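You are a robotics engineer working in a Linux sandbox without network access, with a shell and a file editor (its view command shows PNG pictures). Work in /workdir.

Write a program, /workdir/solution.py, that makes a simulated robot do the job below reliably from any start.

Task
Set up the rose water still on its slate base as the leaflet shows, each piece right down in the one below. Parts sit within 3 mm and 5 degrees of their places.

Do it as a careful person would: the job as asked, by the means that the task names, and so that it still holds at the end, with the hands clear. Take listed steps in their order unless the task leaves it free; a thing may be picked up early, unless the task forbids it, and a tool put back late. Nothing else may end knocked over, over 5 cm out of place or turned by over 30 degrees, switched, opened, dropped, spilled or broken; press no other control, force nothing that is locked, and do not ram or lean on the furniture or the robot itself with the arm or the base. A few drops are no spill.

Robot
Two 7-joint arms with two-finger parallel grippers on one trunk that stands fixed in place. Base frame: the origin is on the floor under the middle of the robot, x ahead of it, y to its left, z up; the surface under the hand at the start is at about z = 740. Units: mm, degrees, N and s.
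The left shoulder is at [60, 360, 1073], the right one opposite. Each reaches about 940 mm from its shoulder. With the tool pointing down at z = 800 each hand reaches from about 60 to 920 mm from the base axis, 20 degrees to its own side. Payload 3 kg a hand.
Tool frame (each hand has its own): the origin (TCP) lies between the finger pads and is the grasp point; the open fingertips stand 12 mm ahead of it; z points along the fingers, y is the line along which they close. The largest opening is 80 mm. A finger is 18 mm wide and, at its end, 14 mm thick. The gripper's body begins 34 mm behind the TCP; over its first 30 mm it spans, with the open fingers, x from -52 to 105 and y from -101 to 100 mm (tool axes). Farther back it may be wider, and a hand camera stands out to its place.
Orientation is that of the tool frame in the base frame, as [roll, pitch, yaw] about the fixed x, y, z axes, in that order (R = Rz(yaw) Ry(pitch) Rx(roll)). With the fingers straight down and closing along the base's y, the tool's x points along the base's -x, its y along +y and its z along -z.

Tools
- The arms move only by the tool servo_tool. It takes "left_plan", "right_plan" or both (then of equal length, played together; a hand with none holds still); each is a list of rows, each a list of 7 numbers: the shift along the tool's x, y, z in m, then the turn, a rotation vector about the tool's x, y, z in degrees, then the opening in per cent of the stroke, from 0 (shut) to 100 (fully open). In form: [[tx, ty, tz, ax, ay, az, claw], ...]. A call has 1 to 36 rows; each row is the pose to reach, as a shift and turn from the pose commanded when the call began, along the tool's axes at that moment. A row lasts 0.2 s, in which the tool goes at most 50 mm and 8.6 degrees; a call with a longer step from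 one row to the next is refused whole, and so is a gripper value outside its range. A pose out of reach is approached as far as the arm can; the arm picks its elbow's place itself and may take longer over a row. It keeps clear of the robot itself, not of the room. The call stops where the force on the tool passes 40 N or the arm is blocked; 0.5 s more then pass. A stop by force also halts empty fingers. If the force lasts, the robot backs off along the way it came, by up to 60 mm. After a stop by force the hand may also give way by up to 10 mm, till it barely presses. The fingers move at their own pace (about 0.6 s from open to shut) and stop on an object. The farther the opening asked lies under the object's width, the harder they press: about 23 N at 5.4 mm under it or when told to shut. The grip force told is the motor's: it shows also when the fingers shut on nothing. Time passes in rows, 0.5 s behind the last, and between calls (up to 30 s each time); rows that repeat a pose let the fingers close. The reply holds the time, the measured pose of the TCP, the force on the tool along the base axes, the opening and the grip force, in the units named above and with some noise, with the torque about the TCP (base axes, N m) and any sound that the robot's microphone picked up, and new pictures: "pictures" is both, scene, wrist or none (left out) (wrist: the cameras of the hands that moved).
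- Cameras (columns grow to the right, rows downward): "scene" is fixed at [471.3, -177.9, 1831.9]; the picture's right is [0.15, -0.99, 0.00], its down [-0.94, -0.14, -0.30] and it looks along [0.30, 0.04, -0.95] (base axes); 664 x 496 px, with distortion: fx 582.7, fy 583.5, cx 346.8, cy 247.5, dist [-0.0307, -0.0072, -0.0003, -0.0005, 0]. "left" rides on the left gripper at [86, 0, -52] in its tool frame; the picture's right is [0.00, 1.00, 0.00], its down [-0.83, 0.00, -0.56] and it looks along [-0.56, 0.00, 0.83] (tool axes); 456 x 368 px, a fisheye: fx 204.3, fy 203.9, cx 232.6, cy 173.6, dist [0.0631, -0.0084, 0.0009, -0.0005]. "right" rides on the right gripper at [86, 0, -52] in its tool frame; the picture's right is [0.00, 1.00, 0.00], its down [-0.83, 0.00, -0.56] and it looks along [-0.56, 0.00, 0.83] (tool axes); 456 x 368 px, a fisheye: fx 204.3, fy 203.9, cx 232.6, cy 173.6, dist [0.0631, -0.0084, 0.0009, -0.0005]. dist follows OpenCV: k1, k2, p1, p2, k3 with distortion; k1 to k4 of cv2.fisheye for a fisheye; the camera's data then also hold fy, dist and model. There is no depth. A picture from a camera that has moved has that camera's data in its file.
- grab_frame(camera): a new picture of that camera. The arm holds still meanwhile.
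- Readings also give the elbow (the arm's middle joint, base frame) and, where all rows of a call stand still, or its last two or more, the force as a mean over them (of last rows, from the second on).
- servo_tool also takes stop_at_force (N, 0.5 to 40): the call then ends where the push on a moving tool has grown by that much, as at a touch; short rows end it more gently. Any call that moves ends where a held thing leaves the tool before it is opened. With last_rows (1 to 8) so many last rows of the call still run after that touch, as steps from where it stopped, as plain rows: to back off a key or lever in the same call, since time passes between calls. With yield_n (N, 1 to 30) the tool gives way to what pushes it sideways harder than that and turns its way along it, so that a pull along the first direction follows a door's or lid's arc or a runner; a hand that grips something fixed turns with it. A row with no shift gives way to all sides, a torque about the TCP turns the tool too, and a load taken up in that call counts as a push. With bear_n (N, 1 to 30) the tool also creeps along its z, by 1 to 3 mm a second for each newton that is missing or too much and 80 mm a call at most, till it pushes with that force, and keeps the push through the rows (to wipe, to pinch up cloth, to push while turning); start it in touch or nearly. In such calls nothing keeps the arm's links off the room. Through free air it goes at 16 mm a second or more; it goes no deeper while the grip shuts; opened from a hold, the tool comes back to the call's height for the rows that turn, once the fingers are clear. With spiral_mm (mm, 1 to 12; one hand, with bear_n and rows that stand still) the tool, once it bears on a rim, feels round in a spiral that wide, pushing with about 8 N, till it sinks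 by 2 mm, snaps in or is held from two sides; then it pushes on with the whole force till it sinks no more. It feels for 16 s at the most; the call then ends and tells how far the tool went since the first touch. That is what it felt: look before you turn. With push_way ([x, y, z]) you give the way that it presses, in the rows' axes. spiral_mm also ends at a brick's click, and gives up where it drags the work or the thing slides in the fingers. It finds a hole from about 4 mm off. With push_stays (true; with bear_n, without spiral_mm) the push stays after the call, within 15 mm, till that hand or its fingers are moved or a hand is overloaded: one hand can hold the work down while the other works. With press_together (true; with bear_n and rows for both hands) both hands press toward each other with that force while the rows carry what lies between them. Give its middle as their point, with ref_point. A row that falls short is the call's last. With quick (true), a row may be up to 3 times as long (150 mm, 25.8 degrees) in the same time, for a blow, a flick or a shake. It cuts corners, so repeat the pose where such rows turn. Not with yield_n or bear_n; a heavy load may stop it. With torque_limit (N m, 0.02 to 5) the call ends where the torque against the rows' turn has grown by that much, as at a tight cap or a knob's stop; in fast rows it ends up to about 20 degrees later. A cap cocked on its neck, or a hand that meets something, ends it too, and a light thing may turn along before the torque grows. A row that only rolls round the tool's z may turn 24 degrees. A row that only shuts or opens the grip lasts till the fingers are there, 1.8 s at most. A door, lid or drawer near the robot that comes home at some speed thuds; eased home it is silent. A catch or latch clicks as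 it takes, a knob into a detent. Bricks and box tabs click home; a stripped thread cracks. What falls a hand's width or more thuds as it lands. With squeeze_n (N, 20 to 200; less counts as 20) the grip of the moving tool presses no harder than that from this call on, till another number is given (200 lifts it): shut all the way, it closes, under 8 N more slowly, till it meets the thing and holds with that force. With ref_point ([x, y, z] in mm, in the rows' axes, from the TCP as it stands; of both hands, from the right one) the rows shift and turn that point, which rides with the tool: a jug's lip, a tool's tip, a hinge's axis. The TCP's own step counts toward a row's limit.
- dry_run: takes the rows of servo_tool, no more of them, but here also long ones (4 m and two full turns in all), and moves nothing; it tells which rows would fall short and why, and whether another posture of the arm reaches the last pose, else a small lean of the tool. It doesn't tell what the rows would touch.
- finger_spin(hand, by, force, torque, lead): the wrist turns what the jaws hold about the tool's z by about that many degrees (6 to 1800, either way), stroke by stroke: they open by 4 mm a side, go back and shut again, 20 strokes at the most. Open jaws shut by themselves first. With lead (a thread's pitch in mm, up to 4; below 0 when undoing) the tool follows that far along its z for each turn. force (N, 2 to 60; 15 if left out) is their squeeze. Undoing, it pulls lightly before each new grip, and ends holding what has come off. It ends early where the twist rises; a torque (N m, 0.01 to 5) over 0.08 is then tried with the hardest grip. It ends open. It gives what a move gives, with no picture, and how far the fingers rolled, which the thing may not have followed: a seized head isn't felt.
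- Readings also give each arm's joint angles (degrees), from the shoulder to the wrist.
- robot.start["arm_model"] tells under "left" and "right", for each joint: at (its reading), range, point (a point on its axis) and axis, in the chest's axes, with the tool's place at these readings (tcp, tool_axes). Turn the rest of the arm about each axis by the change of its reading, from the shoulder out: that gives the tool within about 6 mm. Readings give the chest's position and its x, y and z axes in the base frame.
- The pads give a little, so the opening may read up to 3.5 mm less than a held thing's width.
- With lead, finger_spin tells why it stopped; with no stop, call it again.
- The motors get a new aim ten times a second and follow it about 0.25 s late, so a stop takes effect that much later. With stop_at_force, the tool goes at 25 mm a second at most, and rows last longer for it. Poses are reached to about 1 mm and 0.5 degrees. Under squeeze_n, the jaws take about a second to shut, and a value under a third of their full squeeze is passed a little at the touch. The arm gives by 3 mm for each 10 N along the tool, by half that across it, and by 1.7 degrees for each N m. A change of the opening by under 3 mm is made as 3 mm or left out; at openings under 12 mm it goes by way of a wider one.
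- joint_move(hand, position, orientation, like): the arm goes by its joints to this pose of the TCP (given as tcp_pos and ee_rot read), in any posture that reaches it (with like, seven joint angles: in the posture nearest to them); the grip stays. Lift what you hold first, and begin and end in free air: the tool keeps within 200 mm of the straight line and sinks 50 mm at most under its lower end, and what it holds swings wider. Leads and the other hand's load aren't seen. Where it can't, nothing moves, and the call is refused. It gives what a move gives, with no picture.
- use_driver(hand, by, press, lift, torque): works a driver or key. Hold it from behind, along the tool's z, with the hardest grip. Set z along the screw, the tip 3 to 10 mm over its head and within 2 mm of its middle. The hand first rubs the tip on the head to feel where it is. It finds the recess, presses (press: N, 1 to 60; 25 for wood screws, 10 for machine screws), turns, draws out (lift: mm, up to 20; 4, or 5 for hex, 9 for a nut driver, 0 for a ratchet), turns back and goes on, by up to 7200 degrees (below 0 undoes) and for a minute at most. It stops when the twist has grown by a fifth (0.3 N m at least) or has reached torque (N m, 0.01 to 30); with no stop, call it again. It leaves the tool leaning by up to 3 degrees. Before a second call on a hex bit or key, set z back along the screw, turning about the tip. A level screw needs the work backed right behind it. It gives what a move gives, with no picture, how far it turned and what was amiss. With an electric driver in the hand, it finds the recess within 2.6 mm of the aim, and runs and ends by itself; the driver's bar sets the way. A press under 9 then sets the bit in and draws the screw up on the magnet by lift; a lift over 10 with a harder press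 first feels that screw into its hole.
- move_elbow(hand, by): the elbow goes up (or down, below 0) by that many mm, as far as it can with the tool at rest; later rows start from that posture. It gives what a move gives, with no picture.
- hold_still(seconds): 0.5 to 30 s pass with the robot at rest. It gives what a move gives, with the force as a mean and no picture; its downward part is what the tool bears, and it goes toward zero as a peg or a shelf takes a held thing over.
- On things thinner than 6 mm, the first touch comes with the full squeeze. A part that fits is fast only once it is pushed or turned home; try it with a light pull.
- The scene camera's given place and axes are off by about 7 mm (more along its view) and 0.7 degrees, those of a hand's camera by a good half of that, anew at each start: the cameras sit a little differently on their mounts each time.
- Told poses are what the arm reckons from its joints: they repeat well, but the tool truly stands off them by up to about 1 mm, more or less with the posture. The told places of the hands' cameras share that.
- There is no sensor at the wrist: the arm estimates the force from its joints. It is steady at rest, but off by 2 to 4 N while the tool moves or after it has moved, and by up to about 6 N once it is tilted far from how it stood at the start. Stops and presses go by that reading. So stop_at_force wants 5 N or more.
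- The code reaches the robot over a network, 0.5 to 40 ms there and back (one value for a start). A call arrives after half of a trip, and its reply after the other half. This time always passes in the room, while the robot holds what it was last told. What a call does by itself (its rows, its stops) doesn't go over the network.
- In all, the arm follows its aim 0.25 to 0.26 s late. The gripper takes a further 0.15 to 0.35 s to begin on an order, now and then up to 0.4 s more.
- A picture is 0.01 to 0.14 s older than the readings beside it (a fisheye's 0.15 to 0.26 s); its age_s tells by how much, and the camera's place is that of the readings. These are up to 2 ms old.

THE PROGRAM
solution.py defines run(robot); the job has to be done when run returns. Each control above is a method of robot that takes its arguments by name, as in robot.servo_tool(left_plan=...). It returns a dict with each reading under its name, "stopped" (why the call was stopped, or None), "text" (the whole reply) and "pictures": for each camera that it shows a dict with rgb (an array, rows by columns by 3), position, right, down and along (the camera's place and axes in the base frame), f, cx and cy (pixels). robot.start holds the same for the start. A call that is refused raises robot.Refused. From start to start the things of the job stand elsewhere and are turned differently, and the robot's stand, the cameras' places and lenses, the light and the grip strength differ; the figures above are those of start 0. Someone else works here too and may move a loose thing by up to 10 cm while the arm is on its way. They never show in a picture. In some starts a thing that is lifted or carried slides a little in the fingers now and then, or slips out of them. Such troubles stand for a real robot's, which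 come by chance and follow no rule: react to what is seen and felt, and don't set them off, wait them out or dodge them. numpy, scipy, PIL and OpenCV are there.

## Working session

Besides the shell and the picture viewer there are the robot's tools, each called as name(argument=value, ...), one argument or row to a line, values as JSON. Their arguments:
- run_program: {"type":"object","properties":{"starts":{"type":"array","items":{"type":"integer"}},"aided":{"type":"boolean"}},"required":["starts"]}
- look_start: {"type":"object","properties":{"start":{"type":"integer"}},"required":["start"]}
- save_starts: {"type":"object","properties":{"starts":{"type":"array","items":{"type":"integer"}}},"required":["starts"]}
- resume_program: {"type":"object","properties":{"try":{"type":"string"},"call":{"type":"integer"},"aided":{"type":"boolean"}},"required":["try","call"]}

Start 0 reads:
time_s: 0.0
left_tcp_pos: [512.4, 189.5, 1048.9]
left_ee_rot: [-180.0, 0.0, 180.0]
left_contact_force: [0.0, 0.0, 0.0]
left_torque: [0.0, 0.0, 0.0]
left_finger_gap: 80.0
left_gripper_force: 0.1
left_joint angles: [15.1, -9.5, 5.3, 132.8, 1.0, 56.7, 19.8]
left_elbow: [86.0, 344.9, 1398.1]
right_tcp_pos: [533.4, -364.4, 1070.1]
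right_ee_rot: [180.0, 0.0, -180.0]
right_contact_force: [0.0, 0.0, 0.0]
right_torque: [0.0, 0.0, 0.0]
right_finger_gap: 80.0
right_gripper_force: 0.0
right_joint angles: [-0.4, -12.5, -0.1, 132.7, 0.0, 59.7, -0.5]
right_elbow: [72.0, -360.0, 1399.2]
chest position: [0.2, -0.0, 1072.8]
chest axes: [[1.0, 0.0, 0.0], [0.0, 1.0, 0.0], [0.0, 0.0, 1.0]]
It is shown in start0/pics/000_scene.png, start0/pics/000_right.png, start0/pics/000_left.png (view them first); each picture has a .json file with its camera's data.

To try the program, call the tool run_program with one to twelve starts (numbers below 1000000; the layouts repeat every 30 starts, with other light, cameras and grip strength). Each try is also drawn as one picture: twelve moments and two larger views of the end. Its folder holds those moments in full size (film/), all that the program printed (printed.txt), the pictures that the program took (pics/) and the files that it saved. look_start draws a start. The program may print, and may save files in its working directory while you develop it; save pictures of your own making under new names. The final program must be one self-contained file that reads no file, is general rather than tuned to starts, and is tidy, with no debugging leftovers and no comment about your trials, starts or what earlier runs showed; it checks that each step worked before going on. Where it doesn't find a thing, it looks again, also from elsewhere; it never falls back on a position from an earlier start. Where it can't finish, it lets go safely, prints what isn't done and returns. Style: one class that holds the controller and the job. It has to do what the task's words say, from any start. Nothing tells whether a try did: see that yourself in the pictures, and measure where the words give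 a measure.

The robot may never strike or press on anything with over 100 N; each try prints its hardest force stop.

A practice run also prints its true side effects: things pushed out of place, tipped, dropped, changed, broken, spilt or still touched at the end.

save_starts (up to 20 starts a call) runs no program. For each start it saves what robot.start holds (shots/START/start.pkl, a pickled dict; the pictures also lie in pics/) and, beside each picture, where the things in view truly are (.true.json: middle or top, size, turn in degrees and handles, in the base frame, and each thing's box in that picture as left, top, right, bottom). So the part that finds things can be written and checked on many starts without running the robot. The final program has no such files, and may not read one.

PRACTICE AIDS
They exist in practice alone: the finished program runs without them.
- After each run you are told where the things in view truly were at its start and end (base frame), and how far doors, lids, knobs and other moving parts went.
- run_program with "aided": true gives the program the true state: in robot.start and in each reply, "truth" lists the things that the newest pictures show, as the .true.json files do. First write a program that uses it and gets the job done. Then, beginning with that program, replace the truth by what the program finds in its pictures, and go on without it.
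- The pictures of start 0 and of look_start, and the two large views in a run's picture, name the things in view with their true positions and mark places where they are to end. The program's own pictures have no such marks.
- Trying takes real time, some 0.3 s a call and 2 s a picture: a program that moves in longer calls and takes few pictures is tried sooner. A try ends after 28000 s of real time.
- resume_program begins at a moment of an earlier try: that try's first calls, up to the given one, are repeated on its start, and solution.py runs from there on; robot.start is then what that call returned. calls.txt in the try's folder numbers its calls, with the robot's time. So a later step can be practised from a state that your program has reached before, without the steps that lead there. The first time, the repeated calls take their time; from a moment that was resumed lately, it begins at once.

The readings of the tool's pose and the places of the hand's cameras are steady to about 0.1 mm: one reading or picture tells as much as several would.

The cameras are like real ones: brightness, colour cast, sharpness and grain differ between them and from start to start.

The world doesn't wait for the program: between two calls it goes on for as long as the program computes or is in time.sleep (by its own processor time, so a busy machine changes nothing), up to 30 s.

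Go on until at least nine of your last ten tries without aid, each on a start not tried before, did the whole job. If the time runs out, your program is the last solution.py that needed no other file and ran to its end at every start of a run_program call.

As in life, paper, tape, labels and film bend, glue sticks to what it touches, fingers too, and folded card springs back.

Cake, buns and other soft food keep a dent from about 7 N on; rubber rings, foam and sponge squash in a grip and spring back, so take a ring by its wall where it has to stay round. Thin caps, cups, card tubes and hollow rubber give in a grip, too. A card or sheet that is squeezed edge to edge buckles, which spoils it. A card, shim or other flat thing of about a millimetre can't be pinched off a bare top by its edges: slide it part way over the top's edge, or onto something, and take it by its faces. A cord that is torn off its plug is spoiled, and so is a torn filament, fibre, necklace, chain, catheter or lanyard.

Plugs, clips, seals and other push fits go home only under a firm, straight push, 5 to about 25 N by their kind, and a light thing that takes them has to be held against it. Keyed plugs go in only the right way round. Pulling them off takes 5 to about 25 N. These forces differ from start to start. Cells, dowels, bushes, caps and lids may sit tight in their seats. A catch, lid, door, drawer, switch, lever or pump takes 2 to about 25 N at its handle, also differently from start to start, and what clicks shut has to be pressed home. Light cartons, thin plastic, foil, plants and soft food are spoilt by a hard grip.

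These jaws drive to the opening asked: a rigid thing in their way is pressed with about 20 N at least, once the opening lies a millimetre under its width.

```bash
cd /workdir; ls -laR . | head -50; cat start0/pics/*.json; nproc; free -g; python3 -c "import cv2, scipy, numpy; print(cv2.__version__, scipy.__version__, numpy.__version__)"
```

```text
.:
total 16
drwxr-xr-x  4 agent agent 4096 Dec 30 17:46 .
drwxr-xr-x 22 root  root  4096 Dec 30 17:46 ..
drwxr-xr-x  2 agent agent 4096 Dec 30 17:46 pics
drwxr-xr-x  3 agent agent 4096 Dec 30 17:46 start0

./pics:
total 8
drwxr-xr-x 2 agent agent 4096 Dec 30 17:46 .
drwxr-xr-x 4 agent agent 4096 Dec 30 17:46 ..

./start0:
total 12
drwxr-xr-x 3 agent agent 4096 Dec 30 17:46 .
drwxr-xr-x 4 agent agent 4096 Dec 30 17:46 ..
drwxr-xr-x 2 agent agent 4096 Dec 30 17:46 pics

./start0/pics:
total 980
drwxr-xr-x 2 agent agent   4096 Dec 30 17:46 .
drwxr-xr-x 3 agent agent   4096 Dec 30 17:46 ..
-rw-r--r-- 1 agent agent    271 Jan  1  1970 000_left.json
-rw-r--r-- 1 agent agent 233712 Jan  1  1970 000_left.png
-rw-r--r-- 1 agent agent    271 Jan  1  1970 000_right.json
-rw-r--r-- 1 agent agent 287139 Jan  1  1970 000_right.png
-rw-r--r-- 1 agent agent    278 Jan  1  1970 000_scene.json
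-rw-r--r-- 1 agent agent 454162 Jan  1  1970 000_scene.png
{"position": [426.4, 190.6, 1101.2], "right": [0.0022, 1.0, 0.0008], "down": [0.8274, -0.0024, 0.5616], "along": [0.5616, -0.0006, -0.8274], "f": 204.3, "cx": 232.6, "cy": 173.6, "fy": 203.9, "dist": [0.0631, -0.0084, 0.0009, -0.0005], "model": "fisheye", "age_s": 0.164}{"position": [447.1, -363.9, 1121.7], "right": [0.0015, 1.0, 0.0003], "down": [0.8274, -0.0015, 0.5616], "along": [0.5616, -0.0005, -0.8274], "f": 204.3, "cx": 232.6, "cy": 173.6, "fy": 203.9, "dist": [0.0631, -0.0084, 0.0009, -0.0005], "model": "fisheye", "age_s": 0.22}{"position": [471.3, -177.9, 1831.9], "right": [0.1451, -0.9894, 0.0], "down": [-0.9435, -0.1384, -0.3011], "along": [0.2979, 0.0437, -0.9536], "f": 582.7, "cx": 346.8, "cy": 247.5, "fy": 583.5, "dist": [-0.0307, -0.0072, -0.0003, -0.0005, 0], "model": "radial", "age_s": 0.033}2
               total        used        free      shared  buff/cache   available
Mem:               3           0           3           0           0           3
Swap:              0           0           0
4.12.0 1.16.1 2.3.5
```

View /workdir/start0/pics/000_scene.png

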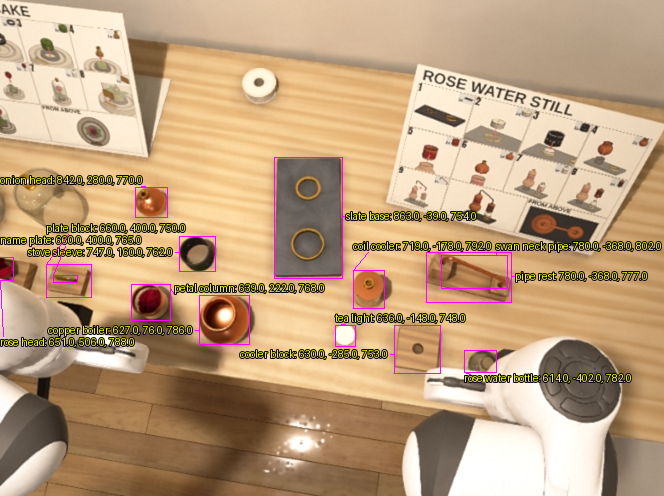

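View /workdir/start0/pics/000_right.png

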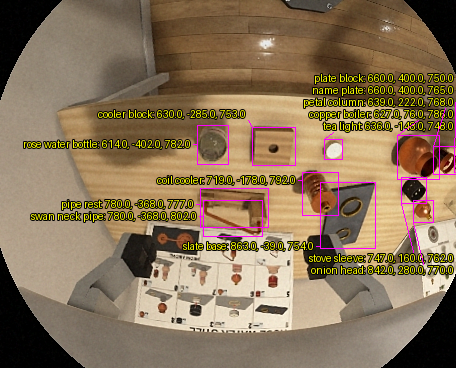

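View /workdir/start0/pics/000_left.png

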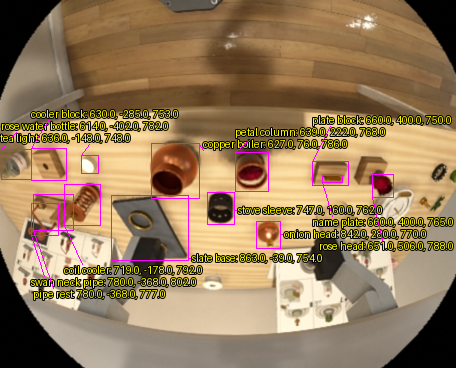

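save_starts(
  starts=[0,1,2,3,4,5,6,7,8,9,10,11,12,13,14,15,16,17,18,19],
)

```text
shots/0: start.pkl, pics/000_scene.true.json, pics/000_right.true.json, pics/000_left.true.json
shots/1: start.pkl, pics/000_scene.true.json, pics/000_right.true.json, pics/000_left.true.json
shots/2: start.pkl, pics/000_scene.true.json, pics/000_right.true.json, pics/000_left.true.json
shots/3: start.pkl, pics/000_scene.true.json, pics/000_right.true.json, pics/000_left.true.json
shots/4: start.pkl, pics/000_scene.true.json, pics/000_right.true.json, pics/000_left.true.json
shots/5: start.pkl, pics/000_scene.true.json, pics/000_right.true.json, pics/000_left.true.json
shots/6: start.pkl, pics/000_scene.true.json, pics/000_right.true.json, pics/000_left.true.json
shots/7: start.pkl, pics/000_scene.true.json, pics/000_right.true.json, pics/000_left.true.json
shots/8: start.pkl, pics/000_scene.true.json, pics/000_right.true.json, pics/000_left.true.json
shots/9: start.pkl, pics/000_scene.true.json, pics/000_right.true.json, pics/000_left.true.json
shots/10: start.pkl, pics/000_scene.true.json, pics/000_right.true.json, pics/000_left.true.json
shots/11: start.pkl, pics/000_scene.true.json, pics/000_right.true.json, pics/000_left.true.json
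shots/12: start.pkl, pics/000_scene.true.json, pics/000_right.true.json, pics/000_left.true.json
shots/13: start.pkl, pics/000_scene.true.json, pics/000_right.true.json, pics/000_left.true.json
shots/14: start.pkl, pics/000_scene.true.json, pics/000_right.true.json, pics/000_left.true.json
shots/15: start.pkl, pics/000_scene.true.json, pics/000_right.true.json, pics/000_left.true.json
shots/16: start.pkl, pics/000_scene.true.json, pics/000_right.true.json, pics/000_left.true.json
shots/17: start.pkl, pics/000_scene.true.json, pics/000_right.true.json, pics/000_left.true.json
shots/18: start.pkl, pics/000_scene.true.json, pics/000_right.true.json, pics/000_left.true.json
shots/19: start.pkl, pics/000_scene.true.json, pics/000_right.true.json, pics/000_left.true.json
```

look_start(
  start=1,
)

```text
time_s: 0.0
left_tcp_pos: [585.4, 244.3, 1057.4]
left_ee_rot: [-180.0, 0.0, -180.0]
left_contact_force: [0.0, 0.0, 0.0]
left_torque: [0.0, 0.0, 0.0]
left_finger_gap: 80.1
left_gripper_force: 0.1
left_joint angles: [8.6, -0.8, 3.8, 121.6, 0.0, 59.3, 12.4]
left_elbow: [136.2, 343.1, 1389.9]
right_tcp_pos: [601.5, -279.2, 1088.5]
right_ee_rot: [180.0, 0.0, -180.0]
right_contact_force: [0.0, 0.0, 0.0]
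right_torque: [0.0, 0.0, 0.0]
right_finger_gap: 80.1
right_gripper_force: 0.1
right_joint angles: [4.6, -0.7, 3.8, 116.8, 0.0, 63.9, 8.4]
right_elbow: [137.0, -348.2, 1390.1]
chest position: [-0.0, -0.1, 1073.1]
chest axes: [[1.0, 0.0, 0.0], [0.0, 1.0, 0.0], [0.0, 0.0, 1.0]]
pictures: runs/002_start1/pics/000_scene.png, runs/002_start1/pics/000_right.png, runs/002_start1/pics/000_left.png
```

save_starts(
  starts=[20,21,22,23,24,25,26,27,28,29,30,31,32,33,34,35,36,37,38,39],
)

```text
shots/20: start.pkl, pics/000_scene.true.json, pics/000_right.true.json, pics/000_left.true.json
shots/21: start.pkl, pics/000_scene.true.json, pics/000_right.true.json, pics/000_left.true.json
shots/22: start.pkl, pics/000_scene.true.json, pics/000_right.true.json, pics/000_left.true.json
shots/23: start.pkl, pics/000_scene.true.json, pics/000_right.true.json, pics/000_left.true.json
shots/24: start.pkl, pics/000_scene.true.json, pics/000_right.true.json, pics/000_left.true.json
shots/25: start.pkl, pics/000_scene.true.json, pics/000_right.true.json, pics/000_left.true.json
shots/26: start.pkl, pics/000_scene.true.json, pics/000_right.true.json, pics/000_left.true.json
shots/27: start.pkl, pics/000_scene.true.json, pics/000_right.true.json, pics/000_left.true.json
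shots/28: start.pkl, pics/000_scene.true.json, pics/000_right.true.json, pics/000_left.true.json
shots/29: start.pkl, pics/000_scene.true.json, pics/000_right.true.json, pics/000_left.true.json
shots/30: start.pkl, pics/000_scene.true.json, pics/000_right.true.json, pics/000_left.true.json
shots/31: start.pkl, pics/000_scene.true.json, pics/000_right.true.json, pics/000_left.true.json
shots/32: start.pkl, pics/000_scene.true.json, pics/000_right.true.json, pics/000_left.true.json
shots/33: start.pkl, pics/000_scene.true.json, pics/000_right.true.json, pics/000_left.true.json
shots/34: start.pkl, pics/000_scene.true.json, pics/000_right.true.json, pics/000_left.true.json
shots/35: start.pkl, pics/000_scene.true.json, pics/000_right.true.json, pics/000_left.true.json
shots/36: start.pkl, pics/000_scene.true.json, pics/000_right.true.json, pics/000_left.true.json
shots/37: start.pkl, pics/000_scene.true.json, pics/000_right.true.json, pics/000_left.true.json
shots/38: start.pkl, pics/000_scene.true.json, pics/000_right.true.json, pics/000_left.true.json
shots/39: start.pkl, pics/000_scene.true.json, pics/000_right.true.json, pics/000_left.true.json
```

```bash
cd /workdir; ls shots/0 shots/0/pics; cat shots/0/pics/000_scene.true.json; python3 -c "
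import pickle
d=pickle.load(open('shots/0/start.pkl','rb'))
for k,v in d.items():
    if k=='pictures':
        for c,p in v.items(): print(c,{a:(b if a!='rgb' else b.shape) for a,b in p.items()})
    else: print(k,':',v)
"
```

```text
shots/0:
pics
start.pkl

shots/0/pics:
000_left.json
000_left.png
000_left.true.json
000_right.json
000_right.png
000_right.true.json
000_scene.json
000_scene.png
000_scene.true.json
{"time_s": 0.0, "things": [{"name": "slate base", "centre": [863.0, -39.0, 754.0], "size": [250.0, 130.0, 28.0], "yaw": -170.0, "tilt": 0, "foot_top_z": [740.0, 768.0], "box": [274, 157, 342, 278]}, {"name": "tea light", "centre": [636.0, -148.0, 748.0], "size": [38.0, 38.0, 16.0], "yaw": -158.0, "tilt": 0, "foot_top_z": [740.0, 756.0], "box": [335, 325, 355, 346]}, {"name": "stove sleeve", "centre": [747.0, 160.0, 762.0], "size": [58.0, 58.0, 45.0], "yaw": 144.0, "tilt": 0, "foot_top_z": [740.0, 785.0], "box": [179, 236, 215, 271]}, {"name": "copper boiler", "centre": [627.0, 76.0, 786.0], "size": [92.0, 90.0, 92.0], "yaw": 87.0, "tilt": 0, "foot_top_z": [740.0, 832.0], "box": [199, 295, 249, 344]}, {"name": "petal column", "centre": [639.0, 222.0, 768.0], "size": [59.0, 59.0, 56.0], "yaw": 140.0, "tilt": 0, "foot_top_z": [740.0, 796.0], "box": [131, 284, 170, 320]}, {"name": "onion head", "centre": [842.0, 280.0, 770.0], "size": [59.0, 59.0, 60.0], "yaw": 29.0, "tilt": 0, "foot_top_z": [740.0, 800.0], "box": [135, 187, 167, 217]}, {"name": "rose water bottle", "centre": [614.0, -402.0, 782.0], "size": [54.0, 54.0, 85.0], "yaw": -39.0, "tilt": 0, "foot_top_z": [740.0, 825.0], "box": [464, 350, 496, 372]}, {"name": "coil cooler", "centre": [719.0, -178.0, 792.0], "size": [54.0, 54.0, 105.0], "yaw": -118.0, "tilt": 0, "foot_top_z": [740.0, 845.0], "box": [353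, 270, 384, 308]}, {"name": "swan neck pipe", "centre": [780.0, -368.0, 802.0], "size": [130.0, 8.0, 100.0], "yaw": -96.0, "tilt": 0, "foot_top_z": [752.0, 852.0], "box": [441, 255, 507, 288]}, {"name": "cooler block", "centre": [630.0, -285.0, 753.0], "size": [75.0, 75.0, 26.0], "yaw": -90.0, "tilt": 0, "foot_top_z": [740.0, 766.0], "box": [394, 325, 440, 373]}, {"name": "name plate", "centre": [660.0, 400.0, 765.0], "size": [40.0, 3.0, 27.0], "yaw": -90.0, "tilt": 0, "foot_top_z": [752.0, 779.0], "box": [53, 275, 77, 282]}, {"name": "plate block", "centre": [660.0, 400.0, 750.0], "size": [70.0, 50.0, 20.0], "yaw": -90.0, "tilt": 0, "foot_top_z": [740.0, 760.0], "box": [46, 264, 91, 297]}, {"name": "pipe rest", "centre": [780.0, -368.0, 777.0], "size": [156.0, 50.0, 75.0], "yaw": -96.0, "tilt": 0, "foot_top_z": [740.0, 815.0], "box": [426, 252, 511, 302]}, {"name": "rose head", "centre": [651.0, 506.0, 788.0], "size": [43.0, 43.0, 85.0], "yaw": -50.0, "tilt": 2, "foot_top_z": [744.0, 831.0], "box": [-6, 257, 13, 280]}]}stopped : None
text : time_s: 0.0
left_tcp_pos: [512.4, 189.5, 1048.9]
left_ee_rot: [-180.0, 0.0, 180.0]
left_contact_force: [0.0, 0.0, 0.0]
left_torque: [0.0, 0.0, 0.0]
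left_finger_gap: 80.0
left_gripper_force: 0.1
left_joint angles: [15.1, -9.5, 5.3, 132.8, 1.0, 56.7, 19.8]
left_elbow: [86.0, 344.9, 1398.1]
right_tcp_pos: [533.4, -364.4, 1070.1]
right_ee_rot: [180.0, 0.0, -180.0]
right_contact_force: [0.0, 0.0, 0.0]
right_torque: [0.0, 0.0, 0.0]
right_finger_gap: 80.0
right_gripper_force: 0.0
right_joint angles: [-0.4, -12.5, -0.1, 132.7, 0.0, 59.7, -0.5]
right_elbow: [72.0, -360.0, 1399.2]
chest position: [0.2, -0.0, 1072.8]
chest axes: [[1.0, 0.0, 0.0], [0.0, 1.0, 0.0], [0.0, 0.0, 1.0]]
time_s : 0.0
left_tcp_pos : [512.4, 189.5, 1048.9]
left_ee_rot : [-180.0, 0.0, 180.0]
left_contact_force : [0.0, 0.0, 0.0]
left_torque : [0.0, 0.0, 0.0]
left_finger_gap : 80.0
left_gripper_force : 0.1
left_joint angles : [15.1, -9.5, 5.3, 132.8, 1.0, 56.7, 19.8]
left_elbow : [86.0, 344.9, 1398.1]
right_tcp_pos : [533.4, -364.4, 1070.1]
right_ee_rot : [180.0, 0.0, -180.0]
right_contact_force : [0.0, 0.0, 0.0]
right_torque : [0.0, 0.0, 0.0]
right_finger_gap : 80.0
right_gripper_force : 0.0
right_joint angles : [-0.4, -12.5, -0.1, 132.7, 0.0, 59.7, -0.5]
right_elbow : [72.0, -360.0, 1399.2]
chest position : [0.2, -0.0, 1072.8]
chest axes : [[1.0, 0.0, 0.0], [0.0, 1.0, 0.0], [0.0, 0.0, 1.0]]
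scene {'position': array([ 471.3, -177.9, 1831.9]), 'right': array([ 0.1451, -0.9894,  0.    ]), 'down': array([-0.9435, -0.1384, -0.3011]), 'along': array([ 0.2979,  0.0437, -0.9536]), 'f': 582.7, 'cx': 346.8, 'cy': 247.5, 'fy': 583.5, 'dist': array([-0.0307, -0.0072, -0.0003, -0.0005,  0.    ]), 'model': 'radial', 'age_s': 0.033, 'rgb': (496, 664, 3)}
right {'position': array([ 447.1, -363.9, 1121.7]), 'right': array([1.5e-03, 1.0e+00, 3.0e-04]), 'down': array([ 0.8274, -0.0015,  0.5616]), 'along': array([ 5.616e-01, -5.000e-04, -8.274e-01]), 'f': 204.3, 'cx': 232.6, 'cy': 173.6, 'fy': 203.9, 'dist': array([ 0.0631, -0.0084,  0.0009, -0.0005]), 'model': 'fisheye', 'age_s': 0.22, 'rgb': (368, 456, 3)}
left {'position': array([ 426.4,  190.6, 1101.2]), 'right': array([2.2e-03, 1.0e+00, 8.0e-04]), 'down': array([ 0.8274, -0.0024,  0.5616]), 'along': array([ 5.616e-01, -6.000e-04, -8.274e-01]), 'f': 204.3, 'cx': 232.6, 'cy': 173.6, 'fy': 203.9, 'dist': array([ 0.0631, -0.0084,  0.0009, -0.0005]), 'model': 'fisheye', 'age_s': 0.164, 'rgb': (368, 456, 3)}
arm_model : {'left': {'at': [15.14, -9.52, 5.34, 132.82, 1.05, 56.66, 19.8], 'range': [[-164.0, 164.0], [-99.0, 99.0], [-164.0, 164.0], [6.0, 174.0], [-164.0, 164.0], [-33.0, 179.0], [-209.0, 119.0]], 'point': [[60.0, 360.0, 0.0], [60.0, 360.0, 0.0], [9.6, 373.6, 311.7], [85.8, 345.1, 325.2], [429.7, 219.4, 183.1], [429.7, 219.4, 183.1], [512.4, 189.6, 76.1]], 'axis': [[0.0, 0.0, -1.0], [0.2612, 0.9653, 0.0], [0.1596, -0.0432, -0.9862], [0.3488, 0.9371, 0.0154], [-0.7858, 0.2834, 0.5497], [0.3394, 0.9407, 0.0001], [0.0, -0.0001, 1.0]], 'slides': [False, False, False, False, False, False, False], 'tcp': [512.4, 189.6, -23.9], 'tool_axes': [[-1.0, 0.0007, 0.0], [0.0007, 1.0, 0.0001], [0.0, 0.0001, -1.0]]}, 'right': {'at': [-0.4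, -12.46, -0.11, 132.73, -0.03, 59.75, -0.48], 'range': [[-164.0, 164.0], [-99.0, 99.0], [-164.0, 164.0], [6.0, 174.0], [-164.0, 164.0], [-33.0, 179.0], [-209.0, 119.0]], 'point': [[60.0, -360.0, 0.0], [60.0, -360.0, 0.0], [-8.2, -359.5, 308.6], [72.4, -360.2, 326.4], [445.6, -363.5, 204.0], [445.6, -363.5, 204.0], [533.6, -364.3, 97.0]], 'axis': [[0.0, 0.0, 1.0], [0.007, 1.0, 0.0], [-0.2157, 0.0015, 0.9765], [0.0089, 1.0, 0.0004], [0.8636, -0.0074, -0.5041], [0.0086, 1.0, -0.0001], [-0.0003, -0.0001, -1.0]], 'slides': [False, False, False, False, False, False, False], 'tcp': [533.5, -364.3, -3.0], 'tool_axes': [[-1.0, 0.0001, 0.0003], [0.0001, 1.0, -0.0001], [-0.0003, -0.0001, -1.0]]}}
```

View /workdir/runs/002_start1/pics/000_scene.png

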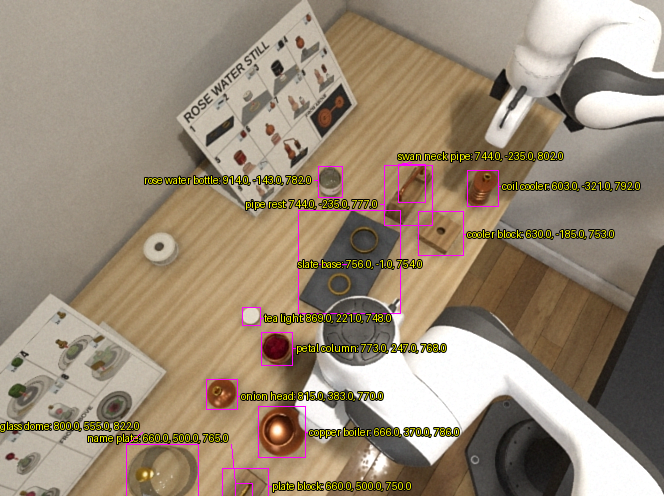

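```bash
cd /workdir; cat > tab.py <<'E'
import json,pickle,numpy as np
for s in range(40):
    T={}
    for c in ['scene','left','right']:
        for t in json.load(open(f'shots/{s}/pics/000_{c}.true.json'))['things']:
            T.setdefault(t['name'],dict(t,c=''))['c']+=c[0]
    d=pickle.load(open(f'shots/{s}/start.pkl','rb'))
    p=d['pictures']['scene']
    print('==',s,p['position'],p['along'],p['f'],p['rgb'].shape,d['left_tcp_pos'],d['right_tcp_pos'],d['chest position'])
    if s in (0,1,2,3,4,5,6,30,31):
      for n,t in T.items(): print('   ',n,t['centre'],t['size'],t['yaw'],t['tilt'],t['foot_top_z'],t['c'], {k:v for k,v in t.items() if k not in ('name','centre','size','yaw','tilt','foot_top_z','c','box')})
E
python3 tab.py
python3 -c "
from PIL import Image
for k in range(5):
    im=Image.new('RGB',(664*3,496*2))
    for i in range(6):
        im.paste(Image.open(f'shots/{k*6+i}/pics/000_scene.png'),(664*(i%3),496*(i//3)))
    im.save(f'pics/sheet{k}.png')
"
```

```text
== 0 [ 471.3 -177.9 1831.9] [ 0.2979  0.0437 -0.9536] 582.7 (496, 664, 3) [512.4, 189.5, 1048.9] [533.4, -364.4, 1070.1] [0.2, -0.0, 1072.8]
    slate base [863.0, -39.0, 754.0] [250.0, 130.0, 28.0] -170.0 0 [740.0, 768.0] slr {}
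    tea light [636.0, -148.0, 748.0] [38.0, 38.0, 16.0] -158.0 0 [740.0, 756.0] slr {}
    stove sleeve [747.0, 160.0, 762.0] [58.0, 58.0, 45.0] 144.0 0 [740.0, 785.0] slr {}
    copper boiler [627.0, 76.0, 786.0] [92.0, 90.0, 92.0] 87.0 0 [740.0, 832.0] slr {}
    petal column [639.0, 222.0, 768.0] [59.0, 59.0, 56.0] 140.0 0 [740.0, 796.0] slr {}
    onion head [842.0, 280.0, 770.0] [59.0, 59.0, 60.0] 29.0 0 [740.0, 800.0] slr {}
    rose water bottle [614.0, -402.0, 782.0] [54.0, 54.0, 85.0] -39.0 0 [740.0, 825.0] slr {}
    coil cooler [719.0, -178.0, 792.0] [54.0, 54.0, 105.0] -118.0 0 [740.0, 845.0] slr {}
    swan neck pipe [780.0, -368.0, 802.0] [130.0, 8.0, 100.0] -96.0 0 [752.0, 852.0] slr {}
    cooler block [630.0, -285.0, 753.0] [75.0, 75.0, 26.0] -90.0 0 [740.0, 766.0] slr {}
    name plate [660.0, 400.0, 765.0] [40.0, 3.0, 27.0] -90.0 0 [752.0, 779.0] slr {}
    plate block [660.0, 400.0, 750.0] [70.0, 50.0, 20.0] -90.0 0 [740.0, 760.0] slr {}
    pipe rest [780.0, -368.0, 777.0] [156.0, 50.0, 75.0] -96.0 0 [740.0, 815.0] slr {}
    rose head [651.0, 506.0, 788.0] [43.0, 43.0, 85.0] -50.0 2 [744.0, 831.0] slr {}
== 1 [ 528.3  342.2 1786.2] [ 0.2214 -0.323  -0.9201] 492.4 (496, 664, 3) [585.4, 244.3, 1057.4] [601.5, -279.2, 1088.5] [-0.0, -0.1, 1073.1]
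    slate base [756.0, -1.0, 754.0] [250.0, 130.0, 28.0] -84.0 0 [740.0, 768.0] slr {}
    tea light [869.0, 221.0, 748.0] [38.0, 38.0, 16.0] -127.0 0 [740.0, 756.0] slr {}
    stove sleeve [660.0, 222.0, 762.0] [58.0, 58.0, 45.0] 35.0 0 [740.0, 785.0] slr {}
    copper boiler [666.0, 370.0, 786.0] [92.0, 90.0, 92.0] -20.0 0 [740.0, 832.0] slr {}
    petal column [773.0, 247.0, 768.0] [59.0, 59.0, 56.0] -163.0 0 [740.0, 796.0] slr {}
    onion head [815.0, 383.0, 770.0] [59.0, 59.0, 60.0] -60.0 0 [740.0, 800.0] slr {}
    rose water bottle [914.0, -143.0, 782.0] [54.0, 54.0, 85.0] -170.0 0 [740.0, 825.0] slr {}
    coil cooler [603.0, -321.0, 792.0] [54.0, 54.0, 105.0] -154.0 0 [740.0, 845.0] slr {}
    swan neck pipe [744.0, -235.0, 802.0] [130.0, 8.0, 100.0] -87.0 0 [752.0, 852.0] slr {}
    cooler block [630.0, -185.0, 753.0] [75.0, 75.0, 26.0] -90.0 0 [740.0, 766.0] slr {}
    pipe rest [744.0, -235.0, 777.0] [156.0, 50.0, 75.0] -87.0 0 [740.0, 815.0] slr {}
    name plate [660.0, 500.0, 765.0] [40.0, 3.0, 27.0] -90.0 0 [752.0, 779.0] slr {}
    plate block [660.0, 500.0, 750.0] [70.0, 50.0, 20.0] -90.0 0 [740.0, 760.0] slr {}
    rose head [651.0, 606.0, 788.0] [43.0, 43.0, 85.0] -50.0 2 [744.0, 831.0] slr {}
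    glass dome [800.0, 555.0, 822.0] [96.0, 96.0, 165.0] -90.0 0 [740.0, 905.0] slr {}
== 2 [ 494.   779.  1431.8] [ 0.2081 -0.7325 -0.6482] 625.3 (496, 664, 3) [624.8, 293.1, 1062.5] [505.7, -118.4, 1051.9] [0.0, -0.1, 1072.9]
    slate base [780.0, 50.0, 754.0] [250.0, 130.0, 28.0] -80.0 0 [740.0, 768.0] slr {}
    tea light [611.0, 99.0, 748.0] [38.0, 38.0, 16.0] 102.0 0 [740.0, 756.0] slr {}
    stove sleeve [632.0, 180.0, 762.0] [58.0, 58.0, 45.0] 136.0 0 [740.0, 785.0] slr {}
    copper boiler [661.0, 370.0, 786.0] [92.0, 90.0, 92.0] 132.0 0 [740.0, 832.0] slr {}
    petal column [802.0, 274.0, 768.0] [59.0, 59.0, 56.0] 165.0 0 [740.0, 796.0] slr {}
    onion head [907.0, 307.0, 770.0] [59.0, 59.0, 60.0] 162.0 0 [740.0, 800.0] slr {}
    rose water bottle [640.0, 15.0, 782.0] [54.0, 54.0, 85.0] -112.0 0 [740.0, 825.0] slr {}
    coil cooler [653.0, -163.0, 802.0] [54.0, 54.0, 105.0] -129.0 0 [750.0, 855.0] slr {}
    swan neck pipe [768.0, -192.0, 802.0] [130.0, 8.0, 100.0] -96.0 0 [752.0, 852.0] slr {}
    cooler block [653.0, -163.0, 753.0] [75.0, 75.0, 26.0] -129.0 0 [740.0, 766.0] slr {}
    pipe rest [768.0, -192.0, 777.0] [156.0, 50.0, 75.0] -96.0 0 [740.0, 815.0] slr {}
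    name plate [660.0, 550.0, 765.0] [40.0, 3.0, 27.0] -90.0 0 [752.0, 779.0] slr {}
    plate block [660.0, 550.0, 750.0] [70.0, 50.0, 20.0] -90.0 0 [740.0, 760.0] slr {}
    glass dome [800.0, 605.0, 822.0] [96.0, 96.0, 165.0] -90.0 0 [740.0, 905.0] slr {}
    rose head [651.0, 656.0, 788.0] [43.0, 43.0, 85.0] -50.0 2 [744.0, 831.0] slr {}
== 3 [ -92.8  684.7 2280.6] [ 0.4414 -0.3996 -0.8034] 667.2 (496, 664, 3) [514.0, 184.7, 1012.6] [513.2, -254.5, 986.5] [0.3, -0.1, 1073.1]
    slate base [745.0, 105.0, 754.0] [250.0, 130.0, 28.0] -90.0 0 [740.0, 768.0] slr {}
    tea light [577.0, 286.0, 748.0] [38.0, 38.0, 16.0] -159.0 0 [740.0, 756.0] slr {}
    stove sleeve [619.0, 110.0, 762.0] [58.0, 58.0, 45.0] 34.0 0 [740.0, 785.0] slr {}
    copper boiler [684.0, 352.0, 786.0] [92.0, 90.0, 92.0] 50.0 0 [740.0, 832.0] slr {}
    petal column [876.0, 175.0, 768.0] [59.0, 59.0, 56.0] -159.0 0 [740.0, 796.0] slr {}
    onion head [864.0, 345.0, 770.0] [59.0, 59.0, 60.0] -87.0 0 [740.0, 800.0] slr {}
    rose water bottle [583.0, -222.0, 782.0] [54.0, 54.0, 85.0] 87.0 0 [740.0, 825.0] slr {}
    coil cooler [885.0, 67.0, 792.0] [54.0, 54.0, 105.0] -103.0 0 [740.0, 845.0] slr {}
    swan neck pipe [726.0, -175.0, 802.0] [130.0, 8.0, 100.0] -96.0 0 [752.0, 852.0] slr {}
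    cooler block [630.0, -85.0, 753.0] [75.0, 75.0, 26.0] -90.0 0 [740.0, 766.0] slr {}
    pipe rest [726.0, -174.0, 777.0] [156.0, 50.0, 75.0] -96.0 0 [740.0, 815.0] slr {}
== 4 [-504.8 1421.1 2072.4] [ 0.5552 -0.6146 -0.5603] 667.2 (496, 664, 3) [474.2, 268.5, 988.4] [537.8, -154.1, 1065.1] [0.1, 0.0, 1073.1]
    slate base [727.0, 127.0, 754.0] [250.0, 130.0, 28.0] -96.0 0 [740.0, 768.0] slr {}
    tea light [877.0, 199.0, 748.0] [38.0, 38.0, 16.0] 24.0 0 [740.0, 756.0] slr {}
    stove sleeve [591.0, 233.0, 762.0] [58.0, 58.0, 45.0] -45.0 0 [740.0, 785.0] slr {}
    copper boiler [603.0, 345.0, 786.0] [92.0, 90.0, 92.0] 79.0 0 [740.0, 832.0] slr {}
    petal column [909.0, 301.0, 768.0] [59.0, 59.0, 56.0] 93.0 0 [740.0, 796.0] slr {}
    onion head [777.0, 318.0, 770.0] [59.0, 59.0, 60.0] 104.0 0 [740.0, 800.0] slr {}
    rose water bottle [590.0, 41.0, 782.0] [54.0, 54.0, 85.0] -25.0 0 [740.0, 825.0] slr {}
    coil cooler [601.0, 135.0, 792.0] [54.0, 54.0, 105.0] 3.0 0 [740.0, 845.0] slr {}
    swan neck pipe [776.0, -137.0, 802.0] [130.0, 8.0, 100.0] -109.0 0 [752.0, 852.0] slr {}
    cooler block [630.0, -85.0, 753.0] [75.0, 75.0, 26.0] -90.0 0 [740.0, 766.0] slr {}
    pipe rest [776.0, -137.0, 777.0] [156.0, 50.0, 75.0] -109.0 0 [740.0, 815.0] slr {}
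    name plate [660.0, 600.0, 765.0] [40.0, 3.0, 27.0] -90.0 0 [752.0, 779.0] slr {}
    plate block [660.0, 600.0, 750.0] [70.0, 50.0, 20.0] -90.0 0 [740.0, 760.0] slr {}
== 5 [-169.1  965.2 2213.8] [ 0.5152 -0.455  -0.7263] 667.2 (496, 664, 3) [445.7, 324.3, 1050.0] [589.1, -106.8, 1027.4] [0.1, -0.0, 1073.0]
    slate base [764.0, 134.0, 754.0] [250.0, 130.0, 28.0] -13.0 0 [740.0, 768.0] slr {}
    tea light [550.0, 161.0, 748.0] [38.0, 38.0, 16.0] 140.0 0 [740.0, 756.0] slr {}
    stove sleeve [603.0, 314.0, 762.0] [58.0, 58.0, 45.0] 94.0 0 [740.0, 785.0] slr {}
    copper boiler [698.0, 482.0, 786.0] [92.0, 90.0, 92.0] -165.0 0 [740.0, 832.0] slr {}
    petal column [727.0, 306.0, 768.0] [59.0, 59.0, 56.0] 103.0 0 [740.0, 796.0] slr {}
    onion head [833.0, 406.0, 770.0] [59.0, 59.0, 60.0] -146.0 0 [740.0, 800.0] slr {}
    rose water bottle [570.0, 34.0, 782.0] [54.0, 54.0, 85.0] 128.0 0 [740.0, 825.0] slr {}
    coil cooler [841.0, -84.0, 792.0] [54.0, 54.0, 105.0] -23.0 0 [740.0, 845.0] slr {}
    swan neck pipe [727.0, -160.0, 802.0] [130.0, 8.0, 100.0] -105.0 0 [752.0, 852.0] slr {}
    cooler block [630.0, -85.0, 753.0] [75.0, 75.0, 26.0] -90.0 0 [740.0, 766.0] slr {}
    pipe rest [727.0, -160.0, 777.0] [156.0, 50.0, 75.0] -105.0 0 [740.0, 815.0] slr {}
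== 6 [ 427.5 -266.8 1887.9] [ 0.2998  0.0295 -0.9536] 544.6 (496, 664, 3) [657.0, 144.5, 1044.0] [467.3, -295.1, 998.9] [-0.0, 0.1, 1073.0]
    slate base [736.0, -104.0, 754.0] [250.0, 130.0, 28.0] -92.0 0 [740.0, 768.0] slr {}
    tea light [853.0, -94.0, 748.0] [38.0, 38.0, 16.0] 100.0 0 [740.0, 756.0] slr {}
    stove sleeve [613.0, -32.0, 762.0] [58.0, 58.0, 45.0] -113.0 0 [740.0, 785.0] slr {}
    copper boiler [729.0, 137.0, 786.0] [92.0, 90.0, 92.0] -1.0 0 [740.0, 832.0] slr {}
    petal column [846.0, 108.0, 768.0] [59.0, 59.0, 56.0] -69.0 0 [740.0, 796.0] slr {}
    onion head [807.0, 281.0, 770.0] [59.0, 59.0, 60.0] 36.0 0 [740.0, 800.0] slr {}
    rose water bottle [592.0, -194.0, 782.0] [54.0, 54.0, 85.0] 100.0 0 [740.0, 825.0] slr {}
    coil cooler [847.0, -281.0, 792.0] [54.0, 54.0, 105.0] 173.0 0 [740.0, 845.0] slr {}
    swan neck pipe [757.0, -364.0, 802.0] [130.0, 8.0, 100.0] -88.0 0 [752.0, 852.0] slr {}
    cooler block [630.0, -285.0, 753.0] [75.0, 75.0, 26.0] -90.0 0 [740.0, 766.0] slr {}
    pipe rest [757.0, -363.0, 777.0] [156.0, 50.0, 75.0] -88.0 0 [740.0, 815.0] slr {}
    name plate [660.0, 400.0, 765.0] [40.0, 3.0, 27.0] -90.0 0 [752.0, 779.0] slr {}
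    plate block [660.0, 400.0, 750.0] [70.0, 50.0, 20.0] -90.0 0 [740.0, 760.0] slr {}
    glass dome [800.0, 455.0, 822.0] [96.0, 96.0, 165.0] -90.0 0 [740.0, 905.0] slr {}
    rose head [651.0, 506.0, 788.0] [43.0, 43.0, 85.0] -50.0 2 [744.0, 831.0] slr {}
== 7 [ 236.    46.2 2123.4] [ 0.3353  0.0068 -0.9421] 667.2 (496, 664, 3) [536.6, 326.3, 1076.4] [640.8, -201.4, 1000.9] [-0.0, -0.1, 1073.1]
== 8 [ 377.2 -161.5 1880.4] [ 0.3232  0.0386 -0.9455] 570.2 (496, 664, 3) [541.6, 255.2, 1026.8] [533.6, -232.5, 987.2] [-0.1, -0.0, 1072.9]
== 9 [ 104.1  910.5 2272.9] [ 0.3602 -0.4828 -0.7982] 667.2 (496, 664, 3) [618.6, 318.6, 1039.6] [494.1, -140.7, 1034.5] [0.3, 0.1, 1073.1]
== 10 [ 754.4  665.2 1538.3] [-0.1168 -0.655  -0.7465] 563.5 (496, 664, 3) [602.3, 247.2, 1052.0] [577.6, -213.0, 991.5] [0.2, -0.2, 1072.9]
== 11 [ 535.   590.6 1548.7] [ 0.2193 -0.6221 -0.7516] 528.9 (496, 664, 3) [540.8, 244.2, 1046.9] [476.7, -231.2, 1009.9] [-0.0, -0.1, 1072.8]
== 12 [ 621.5  867.4 1343.3] [ 0.0524 -0.8175 -0.5736] 632.8 (496, 664, 3) [600.6, 337.4, 1078.0] [505.9, -141.2, 1006.4] [0.1, -0.1, 1073.0]
== 13 [  33.9  679.6 1938.2] [ 0.4707 -0.4424 -0.7634] 667.2 (496, 664, 3) [501.1, 233.3, 1062.8] [651.9, -157.1, 1051.4] [0.0, -0.1, 1073.0]
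== 14 [ 393.5  -54.8 1817.7] [ 0.2826  0.0256 -0.9589] 584.0 (496, 664, 3) [530.5, 238.4, 1054.7] [629.6, -192.9, 1004.1] [-0.0, 0.3, 1073.3]
== 15 [ 406.2 -379.1 1800. ] [ 0.3277  0.2733 -0.9044] 561.1 (496, 664, 3) [604.7, 187.2, 1038.2] [481.0, -244.8, 1054.0] [0.0, -0.1, 1072.8]
== 16 [ 159.  1274.9 1813. ] [ 0.2896 -0.7791 -0.556 ] 667.2 (496, 664, 3) [549.6, 118.5, 1022.2] [473.0, -316.7, 1074.0] [0.0, 0.1, 1073.0]
== 17 [ 591.6  540.  1556.7] [ 0.0872 -0.6597 -0.7464] 572.6 (496, 664, 3) [538.1, 139.3, 1082.3] [491.5, -220.8, 1042.9] [-0.2, 0.0, 1072.9]
== 18 [ 655.2  666.  1555.4] [-0.0705 -0.6844 -0.7257] 543.7 (496, 664, 3) [588.5, 219.4, 996.9] [626.0, -226.7, 1045.0] [-0.0, -0.1, 1072.9]
== 19 [ 448.3  -38.3 1833.6] [ 0.2117  0.0424 -0.9764] 584.7 (496, 664, 3) [560.0, 355.8, 1009.2] [582.6, -138.5, 1031.1] [-0.1, 0.1, 1073.0]
== 20 [ 380.4  665.7 1553.1] [ 0.3061 -0.6412 -0.7037] 605.8 (496, 664, 3) [531.0, 277.7, 1032.8] [639.3, -234.0, 1086.4] [-0.1, 0.1, 1073.0]
== 21 [ 422.9 1141.9 1558. ] [ 0.2786 -0.779  -0.5618] 667.2 (496, 664, 3) [433.9, 306.7, 1068.3] [660.2, -220.9, 984.2] [0.0, -0.0, 1072.9]
== 22 [ 383.8  972.2 1702.5] [ 0.236  -0.7155 -0.6576] 667.2 (496, 664, 3) [513.1, 214.0, 1001.3] [574.9, -253.3, 980.7] [0.0, 0.1, 1073.0]
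== 23 [ 363.6 -296.  1800.4] [ 0.3072  0.1862 -0.9332] 513.2 (496, 664, 3) [486.8, 181.6, 1081.1] [542.2, -349.3, 988.5] [0.1, -0.1, 1073.0]
== 24 [ 154.9 -245.1 2122. ] [ 0.3861  0.0584 -0.9206] 667.2 (496, 664, 3) [513.8, 267.7, 1076.5] [558.8, -221.7, 1003.1] [0.0, 0.2, 1073.1]
== 25 [ 231.9  102.9 1966.3] [ 0.3288 -0.0847 -0.9406] 617.0 (496, 664, 3) [466.1, 717.1, 989.3] [507.7, -230.1, 1040.3] [0.2, -0.1, 1073.0]
== 26 [ 384.6 1106.6 1609.4] [ 0.1959 -0.7879 -0.5838] 667.2 (496, 664, 3) [599.8, 311.2, 1051.4] [522.8, -163.8, 1025.2] [-0.0, 0.0, 1073.0]
== 27 [ 495.2  866.1 1401.4] [ 0.2003 -0.786  -0.5849] 616.5 (496, 664, 3) [487.0, 303.4, 1011.6] [564.6, -178.7, 1004.5] [-0.0, -0.1, 1072.9]
== 28 [  96.2 1073.4 2021.9] [ 0.3419 -0.6732 -0.6556] 667.2 (496, 664, 3) [494.9, 146.0, 1029.0] [490.1, -254.3, 1085.5] [0.0, -0.1, 1073.0]
== 29 [ 387.1 -188.6 1841.2] [ 0.2954  0.0663 -0.9531] 594.7 (496, 664, 3) [547.5, 311.5, 1067.2] [507.1, -213.6, 991.5] [-0.0, 0.1, 1073.1]
== 30 [  76.9  851.9 2166.3] [ 0.3538 -0.5599 -0.7492] 667.2 (496, 664, 3) [543.2, 200.0, 995.8] [448.0, -268.4, 1064.4] [0.2, 0.2, 1072.9]
    slate base [863.0, -39.0, 754.0] [250.0, 130.0, 28.0] -170.0 0 [740.0, 768.0] slr {}
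    tea light [636.0, -148.0, 748.0] [38.0, 38.0, 16.0] -158.0 0 [740.0, 756.0] slr {}
    stove sleeve [747.0, 160.0, 762.0] [58.0, 58.0, 45.0] 144.0 0 [740.0, 785.0] slr {}
    copper boiler [627.0, 76.0, 786.0] [92.0, 90.0, 92.0] 87.0 0 [740.0, 832.0] slr {}
    petal column [639.0, 222.0, 768.0] [59.0, 59.0, 56.0] 140.0 0 [740.0, 796.0] slr {}
    onion head [842.0, 280.0, 770.0] [59.0, 59.0, 60.0] 29.0 0 [740.0, 800.0] slr {}
    rose water bottle [614.0, -402.0, 782.0] [54.0, 54.0, 85.0] -39.0 0 [740.0, 825.0] slr {}
    coil cooler [719.0, -178.0, 792.0] [54.0, 54.0, 105.0] -118.0 0 [740.0, 845.0] slr {}
    swan neck pipe [780.0, -368.0, 802.0] [130.0, 8.0, 100.0] -96.0 0 [752.0, 852.0] slr {}
    name plate [660.0, 400.0, 765.0] [40.0, 3.0, 27.0] -90.0 0 [752.0, 779.0] slr {}
    plate block [660.0, 400.0, 750.0] [70.0, 50.0, 20.0] -90.0 0 [740.0, 760.0] slr {}
    cooler block [630.0, -285.0, 753.0] [75.0, 75.0, 26.0] -90.0 0 [740.0, 766.0] slr {}
    rose head [651.0, 506.0, 788.0] [43.0, 43.0, 85.0] -50.0 2 [744.0, 831.0] slr {}
    rose block [650.0, 505.0, 755.0] [60.0, 60.0, 30.0] -90.0 0 [740.0, 770.0] slr {}
    glass dome [800.0, 455.0, 822.0] [96.0, 96.0, 165.0] -90.0 0 [740.0, 905.0] slr {}
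== 31 [ 375.   992.9 1709.7] [ 0.2615 -0.7117 -0.652 ] 667.2 (496, 664, 3) [546.9, 185.3, 1054.3] [601.3, -252.3, 1026.6] [-0.2, -0.0, 1073.1]
    slate base [756.0, -1.0, 754.0] [250.0, 130.0, 28.0] -84.0 0 [740.0, 768.0] slr {}
    tea light [869.0, 221.0, 748.0] [38.0, 38.0, 16.0] -127.0 0 [740.0, 756.0] slr {}
    stove sleeve [660.0, 222.0, 762.0] [58.0, 58.0, 45.0] 35.0 0 [740.0, 785.0] slr {}
    copper boiler [666.0, 370.0, 786.0] [92.0, 90.0, 92.0] -20.0 0 [740.0, 832.0] slr {}
    petal column [773.0, 247.0, 768.0] [59.0, 59.0, 56.0] -163.0 0 [740.0, 796.0] slr {}
    onion head [815.0, 383.0, 770.0] [59.0, 59.0, 60.0] -60.0 0 [740.0, 800.0] slr {}
    rose water bottle [914.0, -143.0, 782.0] [54.0, 54.0, 85.0] -170.0 0 [740.0, 825.0] slr {}
    coil cooler [603.0, -321.0, 792.0] [54.0, 54.0, 105.0] -154.0 0 [740.0, 845.0] slr {}
    swan neck pipe [744.0, -235.0, 802.0] [130.0, 8.0, 100.0] -87.0 0 [752.0, 852.0] slr {}
    cooler block [630.0, -185.0, 753.0] [75.0, 75.0, 26.0] -90.0 0 [740.0, 766.0] slr {}
    pipe rest [744.0, -235.0, 777.0] [156.0, 50.0, 75.0] -87.0 0 [740.0, 815.0] slr {}
    name plate [660.0, 500.0, 765.0] [40.0, 3.0, 27.0] -90.0 0 [752.0, 779.0] slr {}
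== 32 [ 424.1 -157.5 1726. ] [ 0.323   0.2401 -0.9154] 602.9 (496, 664, 3) [630.8, 285.4, 1046.5] [579.2, -152.2, 1013.6] [-0.0, -0.0, 1073.0]
== 33 [-306.4 1422.8 2293.6] [ 0.4731 -0.6084 -0.6372] 667.2 (496, 664, 3) [469.1, 263.4, 1003.4] [619.4, -210.1, 981.5] [-0.2, 0.2, 1072.9]
== 34 [ 317.4 -439.5 1484.7] [ 0.4457  0.6246 -0.6413] 623.8 (496, 664, 3) [562.4, 409.5, 995.3] [406.3, -60.2, 1070.1] [-0.1, 0.1, 1072.8]
== 35 [ -18.2 1015.3 1670. ] [ 0.495  -0.6534 -0.5728] 667.2 (496, 664, 3) [419.7, 316.9, 1085.1] [566.0, -166.8, 1047.1] [-0.1, -0.2, 1072.9]
== 36 [ -75.6   -2.7 1513.6] [ 0.7255 -0.022  -0.6879] 329.1 (496, 664, 3) [577.4, 192.3, 1074.2] [547.0, -322.2, 1025.9] [-0.1, 0.1, 1072.8]
== 37 [ 412.2   66.  1813.3] [ 0.2686 -0.0171 -0.9631] 565.5 (496, 664, 3) [477.9, 255.0, 1025.0] [603.2, -223.5, 1013.9] [-0.0, 0.0, 1073.2]
== 38 [ -14.2  673.3 1193.4] [ 0.7272 -0.6055 -0.3234] 649.0 (496, 664, 3) [480.3, 226.9, 1084.3] [535.4, -248.4, 1027.9] [-0.1, 0.0, 1073.0]
== 39 [ 543.4  781.4 1509.4] [ 0.0852 -0.72   -0.6887] 587.1 (496, 664, 3) [589.3, 221.2, 1073.4] [597.8, -276.1, 1015.5] [0.0, -0.1, 1073.2]
```

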